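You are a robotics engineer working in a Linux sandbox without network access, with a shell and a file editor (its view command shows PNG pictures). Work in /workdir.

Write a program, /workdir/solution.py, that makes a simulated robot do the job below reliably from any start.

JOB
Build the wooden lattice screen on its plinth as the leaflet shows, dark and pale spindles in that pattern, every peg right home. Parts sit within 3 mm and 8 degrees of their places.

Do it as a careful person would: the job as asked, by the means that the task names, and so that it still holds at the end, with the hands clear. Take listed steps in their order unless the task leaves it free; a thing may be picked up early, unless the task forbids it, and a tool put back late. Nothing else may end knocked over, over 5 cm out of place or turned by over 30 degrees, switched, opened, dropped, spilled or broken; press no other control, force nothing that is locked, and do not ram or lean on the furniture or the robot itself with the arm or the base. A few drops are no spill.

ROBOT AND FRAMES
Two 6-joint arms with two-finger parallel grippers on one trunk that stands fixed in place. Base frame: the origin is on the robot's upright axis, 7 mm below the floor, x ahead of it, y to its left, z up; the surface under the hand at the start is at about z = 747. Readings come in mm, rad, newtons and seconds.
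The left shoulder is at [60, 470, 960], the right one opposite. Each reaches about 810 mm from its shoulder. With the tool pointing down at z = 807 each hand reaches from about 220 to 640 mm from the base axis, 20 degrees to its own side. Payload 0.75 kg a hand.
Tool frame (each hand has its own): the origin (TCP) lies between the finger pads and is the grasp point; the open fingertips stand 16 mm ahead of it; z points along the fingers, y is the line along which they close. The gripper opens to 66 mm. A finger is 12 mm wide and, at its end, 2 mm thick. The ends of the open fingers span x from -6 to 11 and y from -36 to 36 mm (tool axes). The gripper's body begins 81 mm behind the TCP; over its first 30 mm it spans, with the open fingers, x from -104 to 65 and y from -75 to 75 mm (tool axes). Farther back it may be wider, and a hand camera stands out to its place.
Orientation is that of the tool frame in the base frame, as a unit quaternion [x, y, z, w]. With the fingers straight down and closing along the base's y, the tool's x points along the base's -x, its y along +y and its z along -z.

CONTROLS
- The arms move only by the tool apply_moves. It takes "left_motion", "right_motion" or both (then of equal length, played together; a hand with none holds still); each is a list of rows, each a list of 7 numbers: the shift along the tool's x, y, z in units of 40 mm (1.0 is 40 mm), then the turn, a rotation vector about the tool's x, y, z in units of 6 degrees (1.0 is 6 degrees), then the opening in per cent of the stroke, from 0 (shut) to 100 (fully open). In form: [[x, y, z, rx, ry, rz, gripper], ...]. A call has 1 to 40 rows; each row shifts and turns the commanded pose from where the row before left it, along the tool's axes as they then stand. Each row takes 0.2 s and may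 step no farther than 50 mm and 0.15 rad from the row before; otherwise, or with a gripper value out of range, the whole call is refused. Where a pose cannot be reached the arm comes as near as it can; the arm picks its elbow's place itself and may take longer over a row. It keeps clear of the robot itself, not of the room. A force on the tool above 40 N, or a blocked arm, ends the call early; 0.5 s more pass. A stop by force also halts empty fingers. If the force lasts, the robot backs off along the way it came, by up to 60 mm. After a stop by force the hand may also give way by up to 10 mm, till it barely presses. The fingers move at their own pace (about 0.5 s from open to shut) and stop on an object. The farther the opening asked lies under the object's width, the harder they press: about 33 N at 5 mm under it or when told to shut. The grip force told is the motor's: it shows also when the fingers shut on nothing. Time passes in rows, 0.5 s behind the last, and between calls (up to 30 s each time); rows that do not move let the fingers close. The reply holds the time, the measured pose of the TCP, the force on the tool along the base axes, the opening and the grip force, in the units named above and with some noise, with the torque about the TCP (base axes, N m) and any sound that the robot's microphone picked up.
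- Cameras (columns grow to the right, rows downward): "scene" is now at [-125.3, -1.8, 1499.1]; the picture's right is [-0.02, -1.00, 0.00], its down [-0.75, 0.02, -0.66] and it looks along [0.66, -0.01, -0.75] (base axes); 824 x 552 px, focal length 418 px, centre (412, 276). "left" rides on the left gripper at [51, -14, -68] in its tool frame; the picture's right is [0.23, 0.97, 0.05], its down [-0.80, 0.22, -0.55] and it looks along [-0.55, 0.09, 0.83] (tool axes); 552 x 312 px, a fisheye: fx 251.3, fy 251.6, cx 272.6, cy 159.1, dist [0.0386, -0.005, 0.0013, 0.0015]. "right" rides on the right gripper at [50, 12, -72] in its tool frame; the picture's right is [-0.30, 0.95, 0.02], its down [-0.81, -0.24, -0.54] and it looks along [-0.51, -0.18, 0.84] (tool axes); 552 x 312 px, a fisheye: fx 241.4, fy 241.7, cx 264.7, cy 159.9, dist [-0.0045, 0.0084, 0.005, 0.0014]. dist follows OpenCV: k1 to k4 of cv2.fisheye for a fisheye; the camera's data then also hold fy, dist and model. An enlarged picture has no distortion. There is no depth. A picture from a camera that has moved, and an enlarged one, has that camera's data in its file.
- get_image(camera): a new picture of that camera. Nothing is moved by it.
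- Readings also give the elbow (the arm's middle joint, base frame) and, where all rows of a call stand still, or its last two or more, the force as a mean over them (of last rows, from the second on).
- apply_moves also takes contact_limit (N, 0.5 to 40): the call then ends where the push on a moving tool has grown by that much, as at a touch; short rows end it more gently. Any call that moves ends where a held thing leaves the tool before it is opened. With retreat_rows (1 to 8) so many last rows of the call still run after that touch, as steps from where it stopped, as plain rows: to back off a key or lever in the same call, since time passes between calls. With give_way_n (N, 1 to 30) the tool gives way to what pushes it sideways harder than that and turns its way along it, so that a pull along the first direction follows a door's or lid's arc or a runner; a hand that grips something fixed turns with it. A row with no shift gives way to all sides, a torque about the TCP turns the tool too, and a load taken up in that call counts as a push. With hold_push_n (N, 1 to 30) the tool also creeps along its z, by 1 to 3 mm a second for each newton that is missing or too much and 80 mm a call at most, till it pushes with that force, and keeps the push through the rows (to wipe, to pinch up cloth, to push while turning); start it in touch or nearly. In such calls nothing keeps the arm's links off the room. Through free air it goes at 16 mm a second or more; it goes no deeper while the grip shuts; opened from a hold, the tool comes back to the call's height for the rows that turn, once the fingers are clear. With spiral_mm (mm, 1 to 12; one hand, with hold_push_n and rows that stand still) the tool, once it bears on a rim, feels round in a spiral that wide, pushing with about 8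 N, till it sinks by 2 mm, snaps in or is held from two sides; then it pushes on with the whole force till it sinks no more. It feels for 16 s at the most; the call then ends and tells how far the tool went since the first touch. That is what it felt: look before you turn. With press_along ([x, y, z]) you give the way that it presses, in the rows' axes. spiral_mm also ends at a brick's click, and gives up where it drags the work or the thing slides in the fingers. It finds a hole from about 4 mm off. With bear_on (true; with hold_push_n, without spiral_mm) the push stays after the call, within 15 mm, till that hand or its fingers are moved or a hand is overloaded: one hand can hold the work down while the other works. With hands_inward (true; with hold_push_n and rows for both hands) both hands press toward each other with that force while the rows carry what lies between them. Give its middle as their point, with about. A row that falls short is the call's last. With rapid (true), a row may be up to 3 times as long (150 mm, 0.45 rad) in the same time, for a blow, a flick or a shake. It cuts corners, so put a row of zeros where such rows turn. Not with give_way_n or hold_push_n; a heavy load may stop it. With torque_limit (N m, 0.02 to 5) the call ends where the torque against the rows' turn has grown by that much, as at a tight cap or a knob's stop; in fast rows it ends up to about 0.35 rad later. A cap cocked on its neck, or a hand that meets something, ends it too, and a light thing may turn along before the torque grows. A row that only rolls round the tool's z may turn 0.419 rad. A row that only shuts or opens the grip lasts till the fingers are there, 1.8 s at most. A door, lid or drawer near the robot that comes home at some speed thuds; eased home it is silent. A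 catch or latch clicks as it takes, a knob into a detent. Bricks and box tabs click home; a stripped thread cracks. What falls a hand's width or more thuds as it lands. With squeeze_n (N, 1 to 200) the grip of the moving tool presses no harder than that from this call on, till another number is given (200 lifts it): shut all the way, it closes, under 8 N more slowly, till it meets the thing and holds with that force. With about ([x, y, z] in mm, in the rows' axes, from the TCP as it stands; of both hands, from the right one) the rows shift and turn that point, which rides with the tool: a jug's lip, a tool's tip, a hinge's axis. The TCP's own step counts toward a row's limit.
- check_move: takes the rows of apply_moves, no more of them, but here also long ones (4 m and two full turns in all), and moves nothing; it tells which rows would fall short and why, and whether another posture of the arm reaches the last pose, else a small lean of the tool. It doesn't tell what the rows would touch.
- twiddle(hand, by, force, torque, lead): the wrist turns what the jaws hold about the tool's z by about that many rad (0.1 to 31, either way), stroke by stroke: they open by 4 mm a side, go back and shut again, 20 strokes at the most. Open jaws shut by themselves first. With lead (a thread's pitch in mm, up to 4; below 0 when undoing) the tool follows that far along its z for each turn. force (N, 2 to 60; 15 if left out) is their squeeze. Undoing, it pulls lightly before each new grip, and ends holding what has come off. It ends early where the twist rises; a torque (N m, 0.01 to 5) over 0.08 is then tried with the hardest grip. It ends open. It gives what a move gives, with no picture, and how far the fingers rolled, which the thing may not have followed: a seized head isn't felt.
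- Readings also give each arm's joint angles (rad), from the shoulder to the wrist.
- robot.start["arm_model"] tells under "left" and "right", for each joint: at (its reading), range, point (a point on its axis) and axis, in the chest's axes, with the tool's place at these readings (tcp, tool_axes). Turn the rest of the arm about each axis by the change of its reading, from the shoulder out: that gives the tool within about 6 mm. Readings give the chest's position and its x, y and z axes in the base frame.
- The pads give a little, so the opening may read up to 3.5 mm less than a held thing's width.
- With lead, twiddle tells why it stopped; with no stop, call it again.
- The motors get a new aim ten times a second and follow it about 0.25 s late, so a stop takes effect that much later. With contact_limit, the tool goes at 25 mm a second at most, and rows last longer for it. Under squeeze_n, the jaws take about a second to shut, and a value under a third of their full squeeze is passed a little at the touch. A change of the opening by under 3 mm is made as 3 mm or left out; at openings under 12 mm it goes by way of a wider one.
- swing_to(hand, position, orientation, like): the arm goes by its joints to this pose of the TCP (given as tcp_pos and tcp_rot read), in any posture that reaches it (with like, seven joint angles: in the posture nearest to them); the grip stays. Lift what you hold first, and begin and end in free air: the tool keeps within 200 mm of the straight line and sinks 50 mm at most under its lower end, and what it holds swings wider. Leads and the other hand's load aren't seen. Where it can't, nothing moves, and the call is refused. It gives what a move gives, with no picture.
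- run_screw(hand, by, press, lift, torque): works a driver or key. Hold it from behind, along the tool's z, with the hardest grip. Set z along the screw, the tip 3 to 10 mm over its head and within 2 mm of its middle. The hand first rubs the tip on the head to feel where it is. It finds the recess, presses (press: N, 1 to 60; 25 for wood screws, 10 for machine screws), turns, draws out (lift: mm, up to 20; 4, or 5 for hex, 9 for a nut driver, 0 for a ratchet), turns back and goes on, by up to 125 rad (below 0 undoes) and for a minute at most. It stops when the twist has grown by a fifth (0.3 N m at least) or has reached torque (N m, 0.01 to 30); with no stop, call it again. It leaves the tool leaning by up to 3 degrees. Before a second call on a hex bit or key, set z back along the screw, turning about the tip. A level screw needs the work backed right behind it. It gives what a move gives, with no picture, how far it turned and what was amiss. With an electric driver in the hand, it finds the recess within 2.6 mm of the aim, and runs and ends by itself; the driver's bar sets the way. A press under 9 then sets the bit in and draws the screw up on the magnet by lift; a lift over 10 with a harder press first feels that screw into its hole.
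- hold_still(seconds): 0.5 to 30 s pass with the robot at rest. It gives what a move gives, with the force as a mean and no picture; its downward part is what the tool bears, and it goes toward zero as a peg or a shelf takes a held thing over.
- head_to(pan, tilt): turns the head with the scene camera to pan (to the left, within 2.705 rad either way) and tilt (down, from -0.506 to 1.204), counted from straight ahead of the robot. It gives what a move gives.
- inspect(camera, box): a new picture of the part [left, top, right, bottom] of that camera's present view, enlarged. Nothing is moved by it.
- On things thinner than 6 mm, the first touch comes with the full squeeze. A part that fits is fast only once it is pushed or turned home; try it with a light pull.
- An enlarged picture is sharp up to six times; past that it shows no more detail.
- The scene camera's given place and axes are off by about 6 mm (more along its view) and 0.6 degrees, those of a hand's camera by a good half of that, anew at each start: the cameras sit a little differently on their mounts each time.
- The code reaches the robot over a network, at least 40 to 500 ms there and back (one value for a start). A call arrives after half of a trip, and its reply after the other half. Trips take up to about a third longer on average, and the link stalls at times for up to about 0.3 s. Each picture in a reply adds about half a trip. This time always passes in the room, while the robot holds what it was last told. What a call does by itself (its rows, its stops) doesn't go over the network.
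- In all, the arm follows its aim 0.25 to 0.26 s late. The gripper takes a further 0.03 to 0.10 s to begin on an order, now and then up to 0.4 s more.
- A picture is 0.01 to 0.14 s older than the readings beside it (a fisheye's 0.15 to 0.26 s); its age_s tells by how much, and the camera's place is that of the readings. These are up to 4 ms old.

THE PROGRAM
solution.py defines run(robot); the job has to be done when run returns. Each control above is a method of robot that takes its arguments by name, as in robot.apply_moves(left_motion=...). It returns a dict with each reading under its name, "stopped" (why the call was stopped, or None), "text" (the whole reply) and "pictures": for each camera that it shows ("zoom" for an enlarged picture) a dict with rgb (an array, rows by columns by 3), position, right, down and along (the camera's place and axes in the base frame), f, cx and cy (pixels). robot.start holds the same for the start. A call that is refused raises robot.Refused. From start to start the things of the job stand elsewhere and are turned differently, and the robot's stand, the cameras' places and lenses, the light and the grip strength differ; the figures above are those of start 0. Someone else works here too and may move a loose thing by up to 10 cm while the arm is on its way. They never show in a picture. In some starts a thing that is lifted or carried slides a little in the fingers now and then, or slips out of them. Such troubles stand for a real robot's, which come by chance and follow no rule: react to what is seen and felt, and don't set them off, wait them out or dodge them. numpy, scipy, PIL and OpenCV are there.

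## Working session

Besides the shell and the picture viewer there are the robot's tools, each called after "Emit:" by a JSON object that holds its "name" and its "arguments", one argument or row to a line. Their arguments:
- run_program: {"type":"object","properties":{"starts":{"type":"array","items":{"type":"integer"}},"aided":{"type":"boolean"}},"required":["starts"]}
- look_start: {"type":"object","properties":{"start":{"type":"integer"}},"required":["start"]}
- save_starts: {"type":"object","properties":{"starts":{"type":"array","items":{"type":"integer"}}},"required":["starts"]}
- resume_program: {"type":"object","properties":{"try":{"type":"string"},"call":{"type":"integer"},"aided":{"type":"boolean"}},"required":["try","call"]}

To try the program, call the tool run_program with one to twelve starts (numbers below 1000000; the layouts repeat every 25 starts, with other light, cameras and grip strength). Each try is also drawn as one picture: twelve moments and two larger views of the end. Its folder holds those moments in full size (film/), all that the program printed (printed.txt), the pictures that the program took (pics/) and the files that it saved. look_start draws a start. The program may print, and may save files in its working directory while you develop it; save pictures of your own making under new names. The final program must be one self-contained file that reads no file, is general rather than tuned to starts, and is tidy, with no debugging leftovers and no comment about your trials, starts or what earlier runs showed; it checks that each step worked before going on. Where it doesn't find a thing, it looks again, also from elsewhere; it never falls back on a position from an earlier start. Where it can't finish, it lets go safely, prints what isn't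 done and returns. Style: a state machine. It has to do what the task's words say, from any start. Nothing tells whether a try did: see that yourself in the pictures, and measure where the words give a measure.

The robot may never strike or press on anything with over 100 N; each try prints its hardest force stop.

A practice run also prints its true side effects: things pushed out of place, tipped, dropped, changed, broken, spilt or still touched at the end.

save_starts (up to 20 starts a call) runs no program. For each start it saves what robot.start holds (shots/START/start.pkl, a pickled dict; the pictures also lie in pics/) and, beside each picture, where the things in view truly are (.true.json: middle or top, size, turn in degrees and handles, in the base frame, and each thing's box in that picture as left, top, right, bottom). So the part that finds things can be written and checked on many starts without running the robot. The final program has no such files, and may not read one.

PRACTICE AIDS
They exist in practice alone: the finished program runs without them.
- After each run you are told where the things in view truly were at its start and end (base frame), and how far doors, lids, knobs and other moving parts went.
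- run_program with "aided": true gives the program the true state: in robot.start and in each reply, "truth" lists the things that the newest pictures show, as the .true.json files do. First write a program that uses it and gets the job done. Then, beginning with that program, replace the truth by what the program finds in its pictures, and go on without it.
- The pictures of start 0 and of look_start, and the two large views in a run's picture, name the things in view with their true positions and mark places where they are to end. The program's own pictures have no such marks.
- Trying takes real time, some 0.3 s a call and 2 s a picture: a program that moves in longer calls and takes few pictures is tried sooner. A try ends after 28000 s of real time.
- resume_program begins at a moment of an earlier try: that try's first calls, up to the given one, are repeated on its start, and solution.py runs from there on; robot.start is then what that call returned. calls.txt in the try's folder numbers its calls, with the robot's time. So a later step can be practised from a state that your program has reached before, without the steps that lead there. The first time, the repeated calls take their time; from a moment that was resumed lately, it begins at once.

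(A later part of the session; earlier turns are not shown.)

```bash
cd /workdir && cat src/80_builder.py
```

```text
# ---------------------------------------------------------------- the job

ENTRY = {"spindle": 9.0, "bar": 9.0, "stile": 12.0, "rail": 28.0, "crest": 10.0}


def steps_of(pattern):
    """The leaflet's steps, part by part: kind, tone, and place on the plinth at scale 1."""
    steps = []
    for row, tones in enumerate(pattern):
        if row:
            steps.append(("bar", None, frame(position=(0, 0, 4 + 60 * row))))
        steps += [("spindle", tones[k], frame(position=(COLUMNS[k], 0, 44 + 60 * row))) for k in (0, 3, 1, 2)]
    steps += [("stile", None, frame(about_z(np.pi * (x > 0)), (x, 0, 24))) for x in POSTS]
    return steps + [("rail", None, frame(position=(0, 0, 184))), ("crest", None, frame(position=(0, 0, 202)))]


def nearest_twin(thing, pose):
    """Of the poses that look the same as a thing's, the one nearest to a pose."""
    if thing.kind == "spindle":
        axis = thing.pose[:3, 2] * np.sign(thing.pose[:3, 2] @ pose[:3, 2])
        across = np.cross(pose[:3, 2], axis)
        return frame(turn(unit(across) * np.arcsin(min(norm(across), 1))) @ pose[:3, :3], thing.pose[:3, 3])
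    return max((thing.pose @ twin for twin in TWINS[thing.kind]), key=lambda twin: (twin * pose)[:3, :3].sum())


class Builder:
    """The state machine. Each state returns the next one, and a setback leads to recover."""

    def __init__(self, robot):
        self.bench = Bench(robot)
        self.steps, self.views = None, None
        self.job, self.arm, self.grip, self.error = None, None, None, np.eye(4)
        self.setbacks, self.searches, self.tries, self.trouble_spots = 0, 0, 0, []

    def run(self):
        state = self.calibrate
        while state is not None:
            checkpoint(self, state)  # DEV
            try:
                state = state()
            except Setback as setback:
                print(f"In state {state.__name__}: {setback}.")
                log("SETBACK", state.__name__, setback)
                self.setbacks += 1
                state = self.recover if self.setbacks < 8 else self.give_up

    # getting ready

    def calibrate(self):
        self.views = self.bench.calibrate()
        return self.read_leaflet

    def read_leaflet(self):
        bench = self.bench
        for radius in (260, 300, 235, 350):
            view = bench.head.look(carry(bench.mat.pose, [300, 0, 0]), radius)
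            corners = card_corners(view)
            pattern = None if corners is None else read_pattern(view, corners)
            if pattern is not None:
                self.steps = steps_of(pattern)
                bench.fixtures.append(card_in_room(view, corners, bench.mat.z))
                return self.survey
        raise Setback("the leaflet cannot be read")

    def survey(self):
        mosaic = self.bench.mosaic(self.bench.mat.pose)
        self.bench.find_plinth(mosaic, self.views)
        self.bench.find_loose(mosaic, self.views)
        self.views = None
        return self.choose

    # fetching a part

    def choose(self):
        """Plans how a part gets to the next place: at once, or by way of a place where the hold is changed."""
        bench = self.bench
        if len(bench.built) > len(self.steps):
            return self.finish
        kind, tone, pose = self.steps[len(bench.built) - 1]
        shape = bench.shapes[kind]
        place = Place(kind, shape, bench.plinth.pose @ frame(pose[:3, :3], shape.scale * pose[:3, 3]), tone, bench.plinth)
        parts = [thing for thing in bench.loose if (thing.kind, thing.tone) == (kind, tone)]
        parts = [part for part in parts if all(norm(part.middle - spot) > 12 for spot in self.trouble_spots)] or parts
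        if not parts:
            return self.search
        self.job = Transfer(bench.arms, parts, place, bench.things, 16.0)
        cost = self.job.cost
        for stop in open_places(parts[0], bench.mat, bench.arms, bench.things, 10) if cost > 4.5 else []:
            others = [thing for thing in bench.things if [thing] != parts]
            onward = Transfer(bench.arms, [stop], place, others, cost - 2.5)
            first = onward.take and Transfer(bench.arms, parts, stop, bench.things, cost - 2 - onward.cost)
            if first and first.take:
                self.job, cost = first, 2 + first.cost + onward.cost
        if self.job.take is None:
            return self.search
        self.arm, self.tries = self.job.take.arm, 0
        log("JOB", len(bench.built), kind, tone, self.arm.side, "cost %.1f %.1f" % (self.job.cost, cost), self.job.take.hold.name, "from", self.job.take.thing.middle, "to", self.job.give.thing.middle, "" if self.job.give.thing is place else "VIA", self.job.take.joints, self.job.give.joints)
        return self.approach

    def approach(self):
        """Brings the open hand over the part, and checks that the part is still there."""
        bench, arm, take = self.bench, self.arm, self.job.take
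        for other in bench.arms:
            if other is not arm:
                bench.park(other)
        bench.travel(arm, take.hover)
        arm.set_grip(take.opening)
        part, others = take.thing, [thing for thing in bench.loose + bench.built if thing is not take.thing]
        size = norm(np.ptp(part.shape.skin, axis=0))
        views = [arm.look(), bench.head.look(part.middle, size / 2 + 25)]
        reckoned = views[0].pose
        self.error = bench.register(views[0]).pose @ inverse(reckoned)
        fit = Fit(part.shape, part.pose, (1.5, 1.5, 1, *[150 / size] * 3), views, solids_of(others), frame(position=part.middle))
        log("  refit", [(len(s.weights), round(float(s.weights.mean()), 2)) for s in fit.sights], deg6(step_between(part.pose, fit.pose)), "err", carry(self.error, part.middle) - part.middle)
        note_sights(fit.sights)  # DEV
        if fit.quality < 0.42:
            bench.loose.remove(part)
            raise Setback(f"the {part.kind} is no longer where it was")
        part.pose = fit.pose
        return self.grasp

    def grasp(self):
        arm, take = self.arm, self.job.take
        tool = inverse(self.error) @ take.thing.pose @ take.relative
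        slack = (1.2, 1.2, 1.2, 0.02, 0.02, 0.02)
        arm.glide(shifted(tool, 0.55 * take.way_out))
        arm.settle(shifted(tool, 0.5 * take.way_out), PINCH, (1.5, 1.5, 5, 0.03, 0.03, 0.03))
        arm.glide(tool, 8)
        miss = arm.settle(tool, PINCH, slack, 3)
        log("  at part", deg6(miss))
        if norm(miss[:3]) > 5:
            raise Setback(f"the fingers do not get round the {take.thing.kind}")
        self.grip = inverse(take.relative)
        self.bench.loose.remove(take.thing)
        arm.set_grip(0)
        log("  shut", arm.opening, take.hold.width)
        self.check_grip()
        arm.glide(shifted(arm.pose, 42 * UP), 10)
        self.check_grip()
        return self.carry

    def check_grip(self):
        if not -6 < self.arm.opening - self.job.take.hold.width < 3:
            raise Setback(f"the {self.job.take.thing.kind} does not sit in the fingers")

    @property
    def held(self):
        """The part in the fingers, in the arm's reckoning."""
        part = self.job.take.thing
        return Thing(part.kind, part.shape, self.arm.pose @ self.grip, part.tone)

    def doubt(self, size):
        """How the part may have moved in the fingers."""
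        turns = (2, 6, 2) if self.held.kind == "spindle" else (1.2, 2, 1)
        return Doubt(self.arm.pose @ PINCH, size * np.array([2, 0.7, 2, *turns]))

    def carry(self):
        """Brings the part over its place."""
        give, place = self.job.give, self.job.give.thing
        over = self.arm.reach(shifted(give.tool, self.offset(ENTRY[place.kind] + 16, 20)), give.joints)
        if over is None:
            raise Setback("the place is out of reach")
        self.bench.travel(self.arm, over, carry(self.grip, place.shape.skin[::5]))
        self.check_grip()
        return self.set_down if place.base is None else self.align

    # fitting it

    def offset(self, height, outward=0.0):
        """From the place to a point over it. A stile comes from outside, for the bars' tongues to enter its groove."""
        place = self.job.give.thing
        return height * UP - outward * place.pose[:3, 0] * (place.kind == "stile" and place.base is self.bench.plinth)

    def gauge(self, size):
        """Measures the held part against its place. Returns how far its ends are from theirs, in the base's axes."""
        self.check_grip()
        place = self.job.give.thing
        gauging = self.bench.gauge(self.arm, place, self.held, self.doubt(size))
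        if gauging.quality < 0.4:
            gauging = self.bench.gauge(self.arm, place, self.held, self.doubt(3))
        if gauging.quality < 0.35:
            raise Setback(f"the {place.kind} in the fingers cannot be made out")
        self.error, self.grip = gauging.error, inverse(self.arm.pose) @ gauging.pose
        return misfit(place, self.error @ gauging.pose)

    def bring(self, offset, step=6.0, precision=None):
        """Moves the held part to an offset from its place, and trims it there to within so many mm."""
        arm, place = self.arm, self.job.give.thing
        pose = inverse(self.error) @ shifted(nearest_twin(place, self.held.pose), offset)
        tool = pose @ inverse(self.grip)
        arm.glide(tool, step)
        if precision is not None:
            ends = carry(pose, ends_of(place.shape))
            point = ends[ends[:, 2].argmin()] if place.kind in ("spindle", "stile") else ends.mean(0)
            turns = {"spindle": (0.05, 0.05, 0.2), "stile": (0.012, 0.012, 0.05)}.get(place.kind, (0.02, 0.02, 0.008))
            miss = arm.settle(tool, frame(position=local(tool, point)), precision * np.array([1, 1, 2.5, *turns]), 7)
            log("  trimmed", deg6(miss))
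        log("  brought", offset, "now", misfit(place, self.error @ self.held.pose).ravel())

    def align(self):
        """Lines the part up just over its holes."""
        entry = ENTRY[self.job.give.thing.kind] * self.held.shape.scale
        self.gauge(1)
        self.bring(self.offset(entry + 7, 11))
        self.gauge(0.4)
        return self.insert

    def insert(self):
        """Lowers the part home. If it sticks, it is lifted and lined up anew."""
        place = self.job.give.thing
        entry = ENTRY[place.kind] * place.shape.scale
        self.bring(self.offset(entry + 3.5, 9), precision=0.55)
        if place.kind == "stile":
            self.bring(self.offset(entry + 3), 3, 0.7)
        self.bring(self.offset(0), 3)
        misses = self.gauge(0.6)
        log("  inserted", misses.ravel())
        if misses[:, 2].max() < 4 and norm(misses[:, :2]).min() < 2.5 and norm(misses[:, :2]).max() < 6:
            return self.release
        self.tries += 1
        self.arm.glide(shifted(self.arm.pose, (entry + 12 - misses[:, 2].min()) * UP), 5)
        if self.tries > 4:
            raise Setback(f"the {place.kind} does not go home")
        return self.align

    def set_down(self):
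        """Sets the part on the mat."""
        view = self.arm.look()
        reckoned, doubt = view.pose, self.doubt(1)
        self.error = self.bench.register(view).pose @ inverse(reckoned)
        scene = self.bench.head.look(self.held.middle, norm(np.ptp(self.held.shape.skin, axis=0)) / 2 + 25)
        fit = Fit(self.held.shape, self.error @ self.held.pose, doubt.spread, [view, scene], about=doubt.about)
        log("  held", fit.quality, deg6(step_between(self.held.pose, fit.pose)))
        note_sights(fit.sights)  # DEV
        if fit.quality > 0.35:
            self.grip = inverse(self.error @ self.arm.pose) @ fit.pose
        self.bring(5 * UP, precision=1.0)
        self.bring(-1 * UP, 2)
        return self.release

    def release(self):
        arm, give = self.arm, self.job.give
        arm.set_grip(give.opening)
        self.grip = None
        arm.glide(shifted(arm.pose, give.way_out), 10)
        return self.check

    def check(self):
        """Sees that the part sits in its place, now that the hand is off it."""
        bench, place = self.bench, self.job.give.thing
        size = norm(np.ptp(place.shape.skin, axis=0))
        views = [self.arm.look(), bench.head.look(place.middle, size / 2 + 25)]
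        views[0].pose = self.error @ views[0].pose
        fit = Fit(place.shape, place.pose, (1, 1, 1.5, *[120 / size] * 3), views, solids_of(bench.built + bench.loose, -0.2), frame(position=place.middle))
        misses = misfit(place, fit.pose)
        log("  check", [(len(s.weights), round(float(s.weights.mean()), 2)) for s in fit.sights], misses.ravel())
        note_sights(fit.sights)  # DEV
        if fit.quality < 0.35 or (place.base is bench.plinth and norm(misses).max() > 3.5):
            raise Setback(f"the {place.kind} does not sit in its place")
        if place.base is bench.plinth:
            bench.built.append(place)
            self.setbacks = self.searches = 0
        else:
            bench.loose.append(Thing(place.kind, place.shape, fit.pose, place.tone))
        return self.choose

    # setbacks and ends

    def recover(self):
        return None

    def search(self):
        log("SEARCH")
        return None

    def finish(self):
        for arm in self.bench.arms:
            self.bench.park(arm)
        print("The lattice screen is built.")

    def give_up(self):
        return None


def ends_of(shape):
    """The two ends of a shape's longest axis."""
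    low, high = shape.skin.min(0), shape.skin.max(0)
    return (low + high) / 2 + np.outer([-0.5, 0.5], (high - low) * (high - low == (high - low).max()))


def misfit(place, pose):
    """How far the two ends of a part at a pose are from where its place wants them."""
    return carry(pose, ends_of(place.shape)) - carry(nearest_twin(place, pose), ends_of(place.shape))


def run(robot):
    Builder(robot).run()
```

```bash
cd /workdir && cat src/20_arm.py
```

```text
# ---------------------------------------------------------------- arms

UPPER_ARM = np.array([59.55, 0.0, 300.0])
FOREARM = 300.0
HAND = 200.0
STROKE = 66.0
JOINT_LOW = np.array([-3.0, -1.75, 0.62, -2.95, -1.72, -2.95])
JOINT_HIGH = np.array([3.0, 1.17, 2.85, 2.95, 2.08, 2.95])
JOINT_JERK = np.array([1.2, 2.0, 2.0, 0.7, 0.7, 1.0]) * 1e-3
BIAS_GAIN = np.array([0.4, 0.8, 0.8, 0.3, 0.3, 0.3])
GRIPPER_BOXES = np.array([(0, 0, -85, 20, 76, 15), (-5, 0, -107, 33, 20, 28), (-76, 0, -116, 39, 21, 24),
                          (52, 0, -80, 13, 26, 12), (0, 0, -178, 36, 36, 43)], float)


class Arm:
    """One arm with its gripper and camera. Its angles and poses are true ones: readings plus offsets."""

    def __init__(self, robot, side):
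        self.robot = robot
        self.side = side
        self.sign = -1.0 if side == "left" else 1.0
        self.shoulder = np.array([60.0, -470.0 * self.sign, 960.0])
        self.offsets = np.zeros(6)
        self.mount_error = np.zeros(6)
        self.lens = robot.start["pictures"][side]
        self.read(robot.start)
        self.read_mount = inverse(self.tool_at(self.read_joints)) @ camera_pose(self.lens)
        self.aim = self.read_joints.copy()
        self.bias = np.zeros(6)
        self.grip = STROKE

    # kinematics

    def links(self, q):
        """The elbow, the wrist, the six joint axes and the tool's pose."""
        waist = about_z(self.sign * q[0])
        upper = waist @ about_y(q[1])
        fore = upper @ about_y(q[2])
        rolled = fore @ about_z(self.sign * q[3])
        tool = rolled @ about_y(q[4]) @ about_z(self.sign * q[5])
        elbow = self.shoulder + upper @ UPPER_ARM
        wrist = elbow + FOREARM * fore[:, 2]
        axes = np.array([self.sign * UP, waist[:, 1], waist[:, 1], self.sign * fore[:, 2], rolled[:, 1],
                         self.sign * tool[:, 2]])
        return elbow, wrist, axes, frame(tool, wrist + HAND * tool[:, 2])

    def tool_at(self, q):
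        return self.links(q)[3]

    def motion_per_joint(self, q, point):
        """How a point that rides with the tool shifts and turns with each joint."""
        elbow, wrist, axes, _ = self.links(q)
        pivots = np.array([self.shoulder, self.shoulder, elbow, wrist, wrist, wrist])
        return np.vstack([np.cross(axes, point - pivots).T, axes.T])

    def postures(self, pose):
        """The joint angles that give a tool pose, with the wrist either way round."""
        wrist = pose[:3, 3] - HAND * pose[:3, 2] - self.shoulder
        upper, kink = np.hypot(UPPER_ARM[0], UPPER_ARM[2]), np.arctan2(UPPER_ARM[0], UPPER_ARM[2])
        cosine = (wrist @ wrist - upper ** 2 - FOREARM ** 2) / (2 * upper * FOREARM)
        bend = np.arccos(min(max(cosine, -1.0), 1.0))
        lean = (np.arctan2(np.hypot(wrist[0], wrist[1]), wrist[2])
                - np.arctan2(FOREARM * np.sin(bend), upper + FOREARM * np.cos(bend)))
        rest = (about_z(heading(wrist)) @ about_y(lean + bend)).T @ pose[:3, :3]
        q = np.array([self.sign * heading(wrist), lean - kink, bend + kink, self.sign * heading(rest[:, 2]),
                      np.arctan2(np.hypot(rest[0, 2], rest[1, 2]), rest[2, 2]),
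                      self.sign * np.arctan2(rest[2, 1], -rest[2, 0])])
        return q, np.array([*q[:3], wrap(q[3] + np.pi), -q[4], wrap(q[5] + np.pi)])

    def nearest_posture(self, pose, near):
        return min(self.postures(pose), key=lambda q: np.abs(q - near).sum())

    def reach(self, pose, near=(0, 0, 0, 0, 3, 0)):
        """The joint angles within their ranges that give a tool pose, or None."""
        usable = [q for q in self.postures(pose) if (q > JOINT_LOW).all() and (q < JOINT_HIGH).all()]
        return min(usable, key=lambda q: np.abs(q - near).sum(), default=None)

    # readings

    def read(self, reply):
        x, y, z, w = unit(reply[self.side + "_tcp_rot"])
        pose = frame(turn(unit([x, y, z]) * 2 * np.arctan2(norm([x, y, z]), w)), reply[self.side + "_tcp_pos"])
        self.read_joints = self.nearest_posture(pose, np.delete(reply[self.side + "_joint angles"], 2))
        self.opening = float(reply[self.side + "_opening"])
        self.force = np.array(reply.get(self.side + "_mean force", reply[self.side + "_ft_force"]))
        self.stopped = reply["stopped"]
        self.report = reply["text"]

    @property
    def joints(self):
        return self.read_joints + self.offsets

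    @property
    def pose(self):
        return self.tool_at(self.joints)

    @property
    def mount(self):
        return nudged(self.read_mount, self.mount_error)

    @property
    def blinds(self):
        return finger_planes(self.pose, self.opening, 0.6)

    @property
    def solids(self):
        elbow, wrist, axes, tool = self.links(self.joints)
        limbs = [box_planes(frame(np.c_[np.cross(axes[1], unit(end - start)), axes[1], unit(end - start)], start),
                            np.array([(0, 0, 150, 30, 34, 175)])) for start, end in ((self.shoulder, elbow), (elbow, wrist))]
        return np.vstack([finger_planes(tool, self.opening, 1.5), box_planes(tool, GRIPPER_BOXES, 2), *limbs])

    def joints_behind(self, read_camera):
        """The joint readings that belong to a camera pose as read."""
        return self.nearest_posture(read_camera @ inverse(self.read_mount), self.read_joints)

    def true_camera(self, read_camera):
        return self.tool_at(self.joints_behind(read_camera) + self.offsets) @ self.mount

    def look(self, point=None, radius=None):
        """An enlarged view of what lies within radius of a point, or else the widest one."""
        self.read(self.robot.hold_still(seconds=0.5))
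        size = np.array(self.lens["rgb"].shape[1::-1])
        middle, half = np.array([self.lens["cx"], 0.0]), 0.44 * size[1]
        if point is not None:
            seen = local(self.pose @ self.mount, point)
            angle = np.arctan2(norm(seen[:2]), seen[2])
            middle = np.array([self.lens["cx"], self.lens["cy"]]) + self.lens["f"] * angle * unit(seen[:2])
            half = np.clip(self.lens["f"] * np.arctan(radius / norm(seen)), size[0] / 12, half)
        middle = np.clip(middle, half, size - half)
        box = [int(round(v)) for v in (*(middle - half), *(middle + half))]
        view = View(self.robot.inspect(camera=self.side, box=box)["pictures"]["zoom"], self)
        view.read_joints = self.joints_behind(view.read_pose)
        return view

    # motion

    def lag(self, q, way):
        """How far the joints come to rest from their aim after moving this way: sag and friction."""
        elbow, wrist, axes, tool = self.links(q)
        out = np.cross(axes[1], UP)
        load = out @ (8.2 * elbow + 8.1 * wrist + 3.1 * tool[:3, 3] - 19.4 * self.shoulder) / 1000
        sag = np.array([0, 2.1 * load + 0.7, 6 + 1.4 * load, 0, -1, 0])
        friction = np.array([1.5, 1.47 * load + 3.7, 5.4, 2.4, 3.5, 4.0])
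        return (sag - way * friction) * 1e-3

    def swing(self, q):
        """Goes by the joints, through free air."""
        aim = q - self.offsets - self.lag(q, np.tanh((q - self.joints) / 0.004))
        pose = self.tool_at(aim)
        try:
            reply = self.robot.swing_to(hand=self.side, position=pose[:3, 3].tolist(),
                                        orientation=quaternion(pose[:3, :3]), like=np.insert(aim, 2, 0).tolist())
        except self.robot.Refused:
            return self.follow([q])
        self.aim, self.bias = aim, np.zeros(6)
        self.read(reply)

    def rows_to(self, aims):
        rows, before = [], self.aim
        for aim in aims:
            change = aim - before
            count = int(max(np.abs(change[:3]).sum() / 0.07, np.abs(change).sum() / 0.145)) + 1
            poses = [self.tool_at(before + change * k / count) for k in range(count + 1)]
            for start, end in zip(poses, poses[1:]):
                step = inverse(start) @ end
                rows.append([*map(float, step[:3, 3] / 40), *map(float, np.degrees(turn_of(step[:3, :3])) / 6),
                             float(100 * self.grip / STROKE)])
            before = aim
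        return rows

    def play(self, aims, **options):
        rows = self.rows_to(aims)
        self.aim = aims[-1]
        for first in range(0, len(rows), 40):
            self.read(self.robot.apply_moves(**{self.side + "_motion": rows[first:first + 40]}, **options))
            if self.stopped:
                self.aim, self.bias = self.read_joints - self.lag(self.joints, 0), np.zeros(6)
                break

    def follow(self, path, **options):
        """Passes through joint postures, aiming past each by what the joints will lag."""
        aims, before = [], self.joints
        for q in path:
            way = np.tanh((q - before) / 0.001)
            if not aims and len(path) > 1:
                aims.append(before - self.offsets - self.lag(before, 0.8 * way) - self.bias)
            aims.append(q - self.offsets - self.lag(q, way) - self.bias)
            before = q
        self.play(aims, **options)
        if not self.stopped:
            self.bias += BIAS_GAIN * np.abs(way) * np.clip(self.joints - before, -0.008, 0.008)

    def line(self, start, goal, step, near):
        """Joint postures along the straight line between two poses, or None where it leaves the reach."""
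        change = step_between(start, goal)
        count = int(max(norm(change[:3]) / step, norm(change[3:]) / (0.005 * step))) + 1
        path = []
        for k in range(1, count + 1):
            q = self.reach(nudged(start, change * k / count), near)
            if q is None or np.abs(q - near).max() > 0.03 * step + 0.1:
                return None
            path.append(q)
            near = q
        return path

    def glide(self, goal, step=12.0):
        """Moves the tool along a straight line, by so many mm a row."""
        path = self.line(self.pose, goal, step, self.joints)
        if path is None:
            raise Setback("a straight move leaves the arm's reach")
        self.follow(path)

    def settle(self, goal, tip, slack, tries=5):
        """Trims the pose of a tip that rides with the tool, with those joints whose jerk costs least. Returns the miss."""
        for attempt in range(tries + 1):
            now = self.pose @ tip
            miss = step_between(now, goal @ tip) / slack
            if norm(miss) < 1.4 or attempt == tries:
                return miss * slack
            effect = self.motion_per_joint(self.joints, now[:3, 3]) / np.array(slack)[:, None]
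            best, best_cost = None, np.inf
            for used in itertools.product((0.0, 1.0), repeat=6):
                part = effect * used
                change = np.linalg.solve(part.T @ part + 100 * np.eye(6), part.T @ miss)
                cost = norm(part @ change - miss) ** 2 + ((part * JOINT_JERK) ** 2).sum()
                if any(used) and cost < best_cost:
                    best, best_cost = change, cost
            log("    trim", deg6(miss * slack), best * 1000)
            self.follow([self.joints + best])

    def set_grip(self, opening, **options):
        self.grip = float(np.clip(opening, 0, STROKE))
        self.play([self.aim], **options)

    def leaning(self, position, lean, veer=0.0, roll=0.0):
        """Joint angles with the tool at a place, or as near as it gets, pointing down and leaning outward.

        In degrees, veer turns the lean and roll the tool.
        """
        for k in range(40):
            way = heading(position - self.shoulder) + self.sign * np.radians(veer) * 0.9 ** k
            axes = about_z(way) @ about_y(np.radians(180 - lean - 3 * k)) @ about_z(self.sign * np.radians(roll))
            q = self.reach(frame(axes, position + 10 * k * unit((self.shoulder - position) * [1, 1, 0])))
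            if q is not None and q[2] > 0.8:
                return q
        raise Setback("a place is out of reach")

    def vantages(self, eye, point):
        """The joint angles that put the camera at a place and show a point clear of the fingers, easiest first."""
        along = unit(point - eye)
        right = unit(np.cross(along, [1.0, 0.1, 0.0]))
        axes = np.c_[right, np.cross(along, right), along]
        found = [self.reach(frame(axes @ about_z(roll) @ turn([-0.15, 0, 0]), eye) @ inverse(self.mount))
                 for roll in np.radians(np.arange(0, 360, 15))]
        found = [q for q in found if q is not None and q[2] > 0.8 and self.tool_at(q)[2, 2] < -0.6]
        return sorted(found, key=lambda q: abs(q[3]) + 0.5 * abs(q[5]) + 2 * self.tool_at(q)[2, 2])

    @property
    def rest(self):
        return self.leaning(self.shoulder + [190, 0, 150], 0)
```

```bash
cd /workdir && cat src/75_bench.py src/70_planning.py
```

```text
# ---------------------------------------------------------------- the bench

KIT = {"rack": 2, "rail": 1, "crest": 1, "bar": 2, "stile": 2, "spindle": 12}
RACK_SIDE = np.array([-70.0, 320.0, 20.0])
EYES = np.array([(-200, 50, 330), (0, 160, 325), (120, 0, 325), (-100, -150, 320)], float)
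CALIBRATION_POSES = [((-60, 80, 120), 10, 0, 50), ((-170, 60, 100), 5, 0, -40), ((-60, 30, 110), 25, 0, 140),
                     ((-160, 20, 150), 30, 30, 20), ((-130, 80, 110), -15, -40, -40)]


class Bench:
    """What is known of the things on the table, and the ways to look at them and move among them."""

    def __init__(self, robot):
        self.robot = robot
        self.arms = [Arm(robot, "left"), Arm(robot, "right")]
        self.head = Head(robot, self.arms)
        self.mat, self.shapes, self.plinth = None, make_shapes(0.96), None
        self.fixtures, self.loose, self.built = [], [], []

    @property
    def things(self):
        return self.fixtures + self.loose + self.built

    # moving

    def travel(self, arm, goal, load=np.zeros((0, 3))):
        """Swings an arm to a posture, clear of the things; load holds points of what it carries, in the tool frame."""
        balls = np.vstack([gripper_balls(round(arm.opening)), np.c_[load, np.ones(len(load))]])
        for _ in range(3):
            for q in route(arm, goal, Obstacles(self.things), balls):
                arm.swing(q)
                if arm.stopped:
                    break
            if not arm.stopped or (len(load) and arm.opening < 5):
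                return
        raise Setback("the arm is stopped on its way")

    def park(self, arm):
        if np.abs(arm.joints - arm.rest).max() > 0.1:
            self.travel(arm, arm.rest)

    # looking

    def mosaic(self, pose):
        return [self.head.look(carry(pose, [u, v, 0]), 135) for v in (300, 0, -300) for u in (-165, 80)]

    def views_round(self, arm, point):
        """Hand views of a point from high up on four sides."""
        views = []
        if arm.opening < STROKE - 4:
            arm.set_grip(STROKE)
        for eye in point + EYES * [1, -arm.sign, 1]:
            back = 10 * unit((arm.shoulder + [200, 0, 0] - eye) * [1, 1, 0])
            for q in next(filter(None, (arm.vantages(eye + k * back, point) for k in range(40))), [])[:1]:
                self.travel(arm, q)
                views.append(arm.look())
        self.park(arm)
        return views

    def rack_side(self, arm):
        return carry(self.mat.pose, RACK_SIDE * [1, -arm.sign, 1])

    def lay_out(self, z, mosaic):
        """Maps the mat at a height. The table, the robot's deck and all that lies off the mat become obstacles."""
        for view in (self.head.whole, *mosaic):
            view.pose = self.head.true_camera(view.read_pose)
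        pose = find_mat(self.head.whole, z)
        if pose is None:
            raise Setback("the mat is not in sight")
        self.mat = Mat(pose, mosaic)
        self.fixtures = [slab(pose, (0, 0, -55), (900, 1200, 50)), slab(frame(), (-20, 0, 740), (200, 600, 95)),
                         slab(pose, (0, -700, 0), (400, 200, 60)), slab(pose, (0, 700, 0), (400, 200, 60))]

    def calibrate(self):
        """Measures the errors of the cameras and the joints against the mat. Returns hand views of the racks."""
        for arm in self.arms:
            arm.swing(arm.leaning(np.r_[arm.pose[:2, 3], 1110], 10))
            arm.swing(arm.rest)
        pose = find_mat(self.head.overview(), 750.0)
        if pose is None:
            raise Setback("the mat is not in sight")
        mosaic = self.mosaic(pose)
        self.lay_out(750.0, mosaic)
        self.loose = [slab(pose, (0, 0, 0), (400, 600, 220))]
        views = [view for arm in self.arms for view in self.views_round(arm, self.rack_side(arm))]
        self.adjust(mosaic, views, (45, 6, 3), 30)
        stiles = find_standing_stiles(self.shapes["stile"], self.mat, mosaic + views, [])
        self.loose = [slab(pose, (0, 0, 0), (400, 600, 50)), slab(pose, (300, 0, 0), (170, 250, 260)), *stiles]
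        low_views = []
        for arm in self.arms:
            for place, *angles in CALIBRATION_POSES:
                q = arm.leaning(carry(self.mat.pose, np.array(place) * [1, -arm.sign, 1]), *angles)
                if Obstacles(self.things).clearance(arm_balls(arm, q, gripper_balls(STROKE))) > 15:
                    self.travel(arm, q)
                    low_views.append(arm.look())
            self.park(arm)
        self.adjust(mosaic, views + low_views, (25, 4), 12)
        self.adjust(mosaic, views + low_views, (6, 3), 4)
        for view in views:
            self.register(view)
        self.loose = []
        return views

    def adjust(self, mosaic, views, searches, doubt):
        """One round of calibration on hand views whose poses are in doubt by so many mm."""
        matches = [(view, self.mat.locate(view, searches, doubt)) for view in views]
        sightings = [(view, *match) for view, match in matches if match is not None]
        log("located", len(sightings), "of", len(views))
        if any(sum(view.owner is arm for view, *_ in sightings) < 2 for arm in self.arms):
            raise Setback("a hand's camera does not make out the mat")
        self.lay_out(calibrate(self.head, self.arms, self.mat, sightings), mosaic)
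        for view in views:
            view.pose = view.owner.true_camera(view.read_pose)
        log("z", self.mat.z, *[np.degrees(arm.offsets) for arm in self.arms])

    def register(self, view):
        """Corrects the pose of a hand view by the felt that it shows."""
        self.mat.locate(view, (5, 3), 1.5)
        return view

    def find_plinth(self, mosaic, views):
        """Finds the plinth, and by its size that of the kit. Its x is to point to the robot's right."""
        shape = self.shapes["plinth"]
        for found in find_lying("plinth", shape, Silhouettes(self.mat, mosaic), mosaic, []):
            fit = Fit(shape, found.pose, (1, 1, 1, 0, 0, 0.3, 0.03), mosaic + views)
            self.shapes = make_shapes(shape.scale * fit.growth)
            self.plinth = Thing("plinth", self.shapes["plinth"], fit.pose @ HALF_TURNS[int(fit.pose[1, 0] > 0)])
            self.built = [self.plinth]
            log("plinth", fit.quality, self.plinth.shape.scale, self.plinth.pose[:3, 3], self.mat.z)
            return
        raise Setback("the plinth is not in sight")

    def missing(self, kind):
        return max(KIT[kind] - sum(thing.kind == kind for thing in self.things), 0)

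    def find_loose(self, mosaic, close_views):
        """Forgets the loose things that are no longer where they were, and looks for those that are missing."""
        views, silhouettes = mosaic + close_views, Silhouettes(self.mat, mosaic)
        for thing in list(self.loose):
            self.loose.remove(thing)
            fit = Fit(thing.shape, thing.pose, (1, 1, 1, 1, 1, 0.5), views, solids_of(self.loose + self.built))
            log("  again", thing.kind, thing.tone, round(fit.quality, 2), round(fit.share, 2))
            if fit.quality > SURE[thing.kind] - 0.1 or fit.share < 0.3:
                self.loose.append(thing)
        for kind in (*KIT, "lying stile"):
            shape, known = self.shapes[kind.split()[-1]], self.loose + self.built
            if kind == "spindle":
                finds = find_spindles(shape, self.mat, views, known)
            elif kind == "stile":
                finds = find_standing_stiles(shape, self.mat, views, known)
            else:
                finds = find_lying(kind.split()[-1], shape, silhouettes, mosaic, known)
            self.loose += itertools.islice(finds, self.missing(kind.split()[-1]))
        log("missing", {kind: self.missing(kind) for kind in KIT if self.missing(kind)})

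    def gauge(self, arm, place, part, doubt):
        """Measures a part by a hand against its place, and notes where the base of that place now is."""
        seat = self.built[:1] + self.built[1:][-9:] if place.base is self.plinth else [place.base]
        scene = self.head.look(place.middle, max(norm(np.ptp(place.shape.skin, axis=0)) / 2 + 25, 75))
        gauging = Gauging(scene, arm.look(), seat, frame(position=place.middle), part, doubt)
        if gauging.seat_quality < 0.3:
            raise Setback("the work is not as it was")
        for thing in [place] + (self.built if place.base is self.plinth else seat):
            thing.pose = gauging.shift @ thing.pose
        return gauging
# ---------------------------------------------------------------- planning

FAR = 40.0
PINCH = frame(position=(3, 0, 10))
JOINT_SPARE = np.array([0.1, 0.1, 0.18, 0.15, 0.15, 0.15])
HALF_TURNS = [np.diag(signs) for signs in ((1.0, 1, 1, 1), (-1.0, -1, 1, 1), (1.0, -1, -1, 1), (-1.0, 1, -1, 1))]
TWINS = {"spindle": [frame(about_z(k * np.pi / 12)) @ flip for k in range(24) for flip in HALF_TURNS[::2]],
         "bar": HALF_TURNS, "rail": HALF_TURNS, "crest": HALF_TURNS[:2], "stile": HALF_TURNS[:1]}


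@functools.lru_cache(maxsize=None)
def gripper_balls(opening):
    """Balls (middle and radius) that cover the gripper, in the tool frame."""
    balls = [(*point, 9.0) for point in box_points(GRIPPER_BOXES[:4] - [0, 0, 0, 5, 5, 5], 18)]
    for back in (1, 5, 10, 16, 23, 31, 40, 50, 61, 73):
        radius = 1 + 0.155 * back
        for x, side in itertools.product(np.linspace(-1.5 - 0.3 * back, 8 + 0.08 * back, 4), (-1, 1)):
            balls.append((x, side * (opening / 2 + 0.1 * back + radius), 17 - back, radius))
    return np.array(balls + [(0, 0, -160, 44), (0, 0, -200, 48)])


def arm_balls(arm, q, tool_balls):
    """Balls that cover the forearm and what rides with the tool, in the base frame."""
    elbow, wrist, _, tool = arm.links(q)
    return np.vstack([np.c_[carry(tool, tool_balls[:, :3]), tool_balls[:, 3]],
                      np.c_[np.linspace(wrist, elbow, 8), np.full(8, 42)]])


class Obstacles:
    """Things as boxes, rounded for spindles, that an arm keeps clear of."""

    def __init__(self, things):
        self.axes = np.float32([thing.pose[:3, :3] for thing in things for _ in thing.shape.boxes])
        self.middles = np.float32(np.vstack([carry(thing.pose, thing.shape.boxes[:, :3]) for thing in things]))
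        self.halves = np.float32(np.vstack([thing.shape.boxes[:, 3:] for thing in things]))
        round_ones = np.float32([thing.kind == "spindle" for thing in things for _ in thing.shape.boxes])
        self.rounding = 0.75 * round_ones * self.halves.min(1)

    def distances(self, points, which):
        rounding = self.rounding[which, None]
        inner = self.axes[which].transpose(0, 2, 1) @ (np.float32(points).T - self.middles[which, :, None])
        outside = np.maximum(np.abs(inner) - (self.halves[which] - rounding)[..., None], 0)
        return np.sqrt((outside ** 2).sum(1)) - rounding

    def clearance(self, balls):
        middle = balls[:, :3].mean(0, keepdims=True)
        near = self.distances(middle, slice(None))[:, 0] < norm(balls[:, :3] - middle).max() + FAR
        return (self.distances(balls[:, :3], near) - balls[:, 3]).min(initial=FAR)


class Hold:
    """A way to hold a part. The tool leans (degrees) from the part's -z, in a plane turned about z by yaw."""

    def __init__(self, shape, point, width, lean, cost, yaw=0.0):
        axes = about_z(yaw) @ about_y(np.radians(180 - lean))
        self.tool = frame(axes, shape.scale * np.array(point)) @ inverse(PINCH)
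        self.side = about_z(yaw) @ unit([-1 if lean >= 0 else 1, 0, 0.3])
        self.width, self.cost = shape.scale * width, cost
        self.name = (point, lean, round(np.degrees(yaw)))  # DEV


def holds_for(kind, shape):
    """The ways in which a kind of part may be held."""
    leans = (0, 12, 22, 30, 36, 42, -15, -30)
    if kind == "spindle":
        return [Hold(shape, (0, 0, 0), 20.8, lean, ((abs(lean) - 35) / 40) ** 2 + 0.5 * (lean < 0))
                for lean in (0, 12, 24, 33, 40, 46, 52, 60, 70, 85, -15, -30, -45, -60, -80)]
    if kind == "bar":
        return [Hold(shape, (x, 0, 11), 20, lean, (x / 60) ** 2 + (lean / 60) ** 2)
                for x in COLUMNS for lean in leans]
    if kind == "rail":
        return [Hold(shape, (x, 0, 11), 24, lean, (x / 50) ** 2 + (lean / 60) ** 2)
                for x in range(-80, 81, 20) for lean in leans]
    if kind == "crest":
        return [Hold(shape, (x, 0, z), 14, lean, (x / 50) ** 2 + (lean / 60) ** 2)
                for x, z in ((0, 34), (-12, 30), (12, 30), (-54, 26), (54, 26)) for lean in leans]
    return [Hold(shape, (0, 0, z), 24, lean, ((z - 110) / 60) ** 2 + ((lean - 60) / 70) ** 2 + k % 2, QUARTER * k)
            for z in (105, 142) for k in range(4) for lean in (0, 20, 35, 50, 62, 75, 90, -20, -45, -70)
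            if k % 2 == 0 or abs(lean) >= 45]


class Stance:
    """An arm at a part, with the fingers open round it, and the posture over it from which it comes."""

    def __init__(self, arm, thing, hold, twin, near=(0, 0, 0, 0, 3, 0)):
        self.arm, self.thing, self.hold = arm, thing, hold
        self.relative = twin @ hold.tool
        self.tool = thing.pose @ self.relative
        self.cost, self.opening = np.inf, hold.width + 14
        self.joints = arm.reach(self.tool, near) if self.tool[2, 2] < 0.15 and abs(self.tool[2, 1]) < 0.6 else None
        if self.joints is None:
            return
        if thing.kind == "stile":
            self.way_out = 60 * (thing.pose @ twin)[:3, :3] @ hold.side
        else:
            self.way_out = 52 * unit(UP - self.tool[2, 1] * self.tool[:3, 1] - 0.3 * self.tool[:3, 2])
        self.hover, lifted = (arm.reach(shifted(self.tool, way), self.joints) for way in (self.way_out, 42 * UP))
        if all(q is not None and np.abs(q - self.joints).max() < 0.7 for q in (self.hover, lifted)):
            self.cost = max(map(awkwardness, (self.joints, self.hover, lifted))) + 3 * self.tool[2, 1] ** 2

    def crowding(self, obstacles):
        """Chooses how far the fingers open. Returns the cost of what little room is left."""
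        options = []
        for play, cost in ((14, 0.0), (8, 1.2)):
            balls = arm_balls(self.arm, self.joints, gripper_balls(round(self.hold.width + play)))
            room = FAR
            for share in np.linspace(0, 1, 5):
                if room > 2:
                    room = min(room, obstacles.clearance(balls + np.r_[share * self.way_out, 0]))
            options.append((cost + 3 * np.exp((2 - room) / 4) if room > 2 else np.inf, play))
            if options[0][0] < 1.2:
                break
        self.opening = self.hold.width + min(options)[1]
        body = gripper_balls(60)
        own = Obstacles([self.thing]).clearance(np.c_[carry(self.tool, body[:, :3]), body[:, 3]])
        return min(options)[0] + (2 * np.exp((2 - own) / 4) if own > 2 else np.inf)


def awkwardness(q):
    """The cost of a posture: the elbow should be bent, and the wrist bent and not wound up."""
    if (q < JOINT_LOW + JOINT_SPARE).any() or (q > JOINT_HIGH - JOINT_SPARE).any():
        return np.inf
    return (max(1.3 - q[2], 0) / 0.35) ** 2 + (max(0.45 - abs(q[4]), 0) / 0.17) ** 2 + 0.08 * (q[3] ** 2 + q[5] ** 2)


def best_stance(arm, thing, hold, obstacles, limit=np.inf):
    """The cheapest stance at a part with a hold, or None if none is cheaper than the limit."""
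    best = None
    for stance in sorted((Stance(arm, thing, hold, twin) for twin in TWINS[thing.kind]), key=lambda s: s.cost):
        if stance.cost >= limit:
            break
        stance.cost += stance.crowding(obstacles)
        if stance.cost < limit:
            best, limit = stance, stance.cost
    return best


class Transfer:
    """The cheapest way for an arm to bring one of some parts to a place, if it costs under the limit."""

    def __init__(self, arms, parts, place, things, limit):
        self.cost, self.take, self.give = limit, None, None
        around = {thing: Obstacles([other for other in things if norm(other.middle - thing.middle) > 5])
                  for thing in parts + [place]}

        def cheapest(arm, choices, hold, limit):
            best = None
            for thing in choices:
                if norm(thing.middle - arm.shoulder) < 840:
                    best = best_stance(arm, thing, hold, around[thing], best.cost if best else limit) or best
            return best

        for hold in sorted(holds_for(parts[0].kind, parts[0].shape), key=lambda hold: hold.cost):
            for arm in arms:
                give = cheapest(arm, [place], hold, self.cost - hold.cost)
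                take = give and cheapest(arm, parts, hold, self.cost - hold.cost - give.cost)
                if take:
                    self.cost, self.take, self.give = hold.cost + take.cost + give.cost, take, give


def open_places(part, mat, arms, things, count):
    """Places where a part may be set down for a while, between the arms and clear of the things."""
    shape, places = part.shape, []
    if part.kind == "stile":
        for rack, yaw in itertools.product([t for t in things if t.kind == "rack"], np.arange(6) * np.pi / 3):
            place = Place("stile", shape, rack.pose @ frame(about_z(yaw), shape.scale * STILE_HOLE), base=rack)
            if not overlaps(place, [t for t in things if t.kind == "stile" and t is not part]):
                places.append(place)
    yaws = [0] if part.kind == "spindle" else np.radians([90, 70, 110, 45, 135, 0])
    rests = [resting(shape, about_z(yaw) @ about_y(QUARTER * (part.kind == "stile"))) for yaw in yaws]
    spots = [mat.pose @ frame(position=(u, v, 0)) for u in range(-210, 50, 20) for v in range(-300, 301, 20)]
    spots.sort(key=lambda spot: sum(norm(spot[:3, 3] - arm.shoulder) ** 4 for arm in arms))
    obstacles, chosen = Obstacles([t for t in things if t.kind != "fixture" and t is not part]), []
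    for spot, (k, rest) in itertools.product(spots, enumerate(rests)):
        place = Place(part.kind, shape, spot @ rest, part.tone)
        if len(chosen) < count and all(k != j or norm(place.middle - other.middle) > 70 for j, other in chosen):
            skin = place.skin[::7]
            if ((np.abs(local(mat.pose, skin)[:, :2]) < mat.HALF - 45).all() and skin[:, 0].min() > 250
                    and obstacles.clearance(np.c_[skin, 0 * skin[:, 0]]) > 30):
                chosen.append((k, place))
    return places + [place for _, place in chosen]


def route(arm, goal, obstacles, tool_balls):
    """Postures by which an arm swings to a goal, raised at the shoulder as far as the obstacles demand."""
    ends = (arm.joints, goal)
    places = [arm_balls(arm, q, tool_balls) for q in ends]
    rooms = [obstacles.clearance(balls) for balls in places]

    def raised(end, steps):
        return ends[end] - steps * np.array([0, 0.09, 0, 0, 0, 0])

    @functools.lru_cache(maxsize=None)
    def lack(first, second):
        start, end = raised(*first), raised(*second)
        length = np.abs(end - start) @ [600, 600, 450, 200, 200, 120]
        worst = 0.0
        for q in np.linspace(start, end, int(length / 35) + 2):
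            balls = arm_balls(arm, q, tool_balls)
            wanted = min(28, *(room - 3 + 0.1 * norm(balls - place).mean() for room, place in zip(rooms, places)))
            worst = max(worst, wanted - obstacles.clearance(balls))
            if worst > 25:
                break
        return worst

    best, best_cost = None, np.inf
    for up, down in sorted(itertools.product((0, 1, 2, 3, 5, 7, 9), repeat=2), key=sum):
        cost = up + down + (up > 0) + (down > 0)
        for leg in (((0, 0), (0, up)), ((1, down), (1, 0)), ((0, up), (1, down))):
            cost += 2 * lack(*leg) if cost < best_cost else 0
        if cost < best_cost:
            best, best_cost = [raised(0, up)] * (up > 0) + [raised(1, down)] * (down > 0) + [goal], cost
    log("route", len(best), best_cost)
    return best
```

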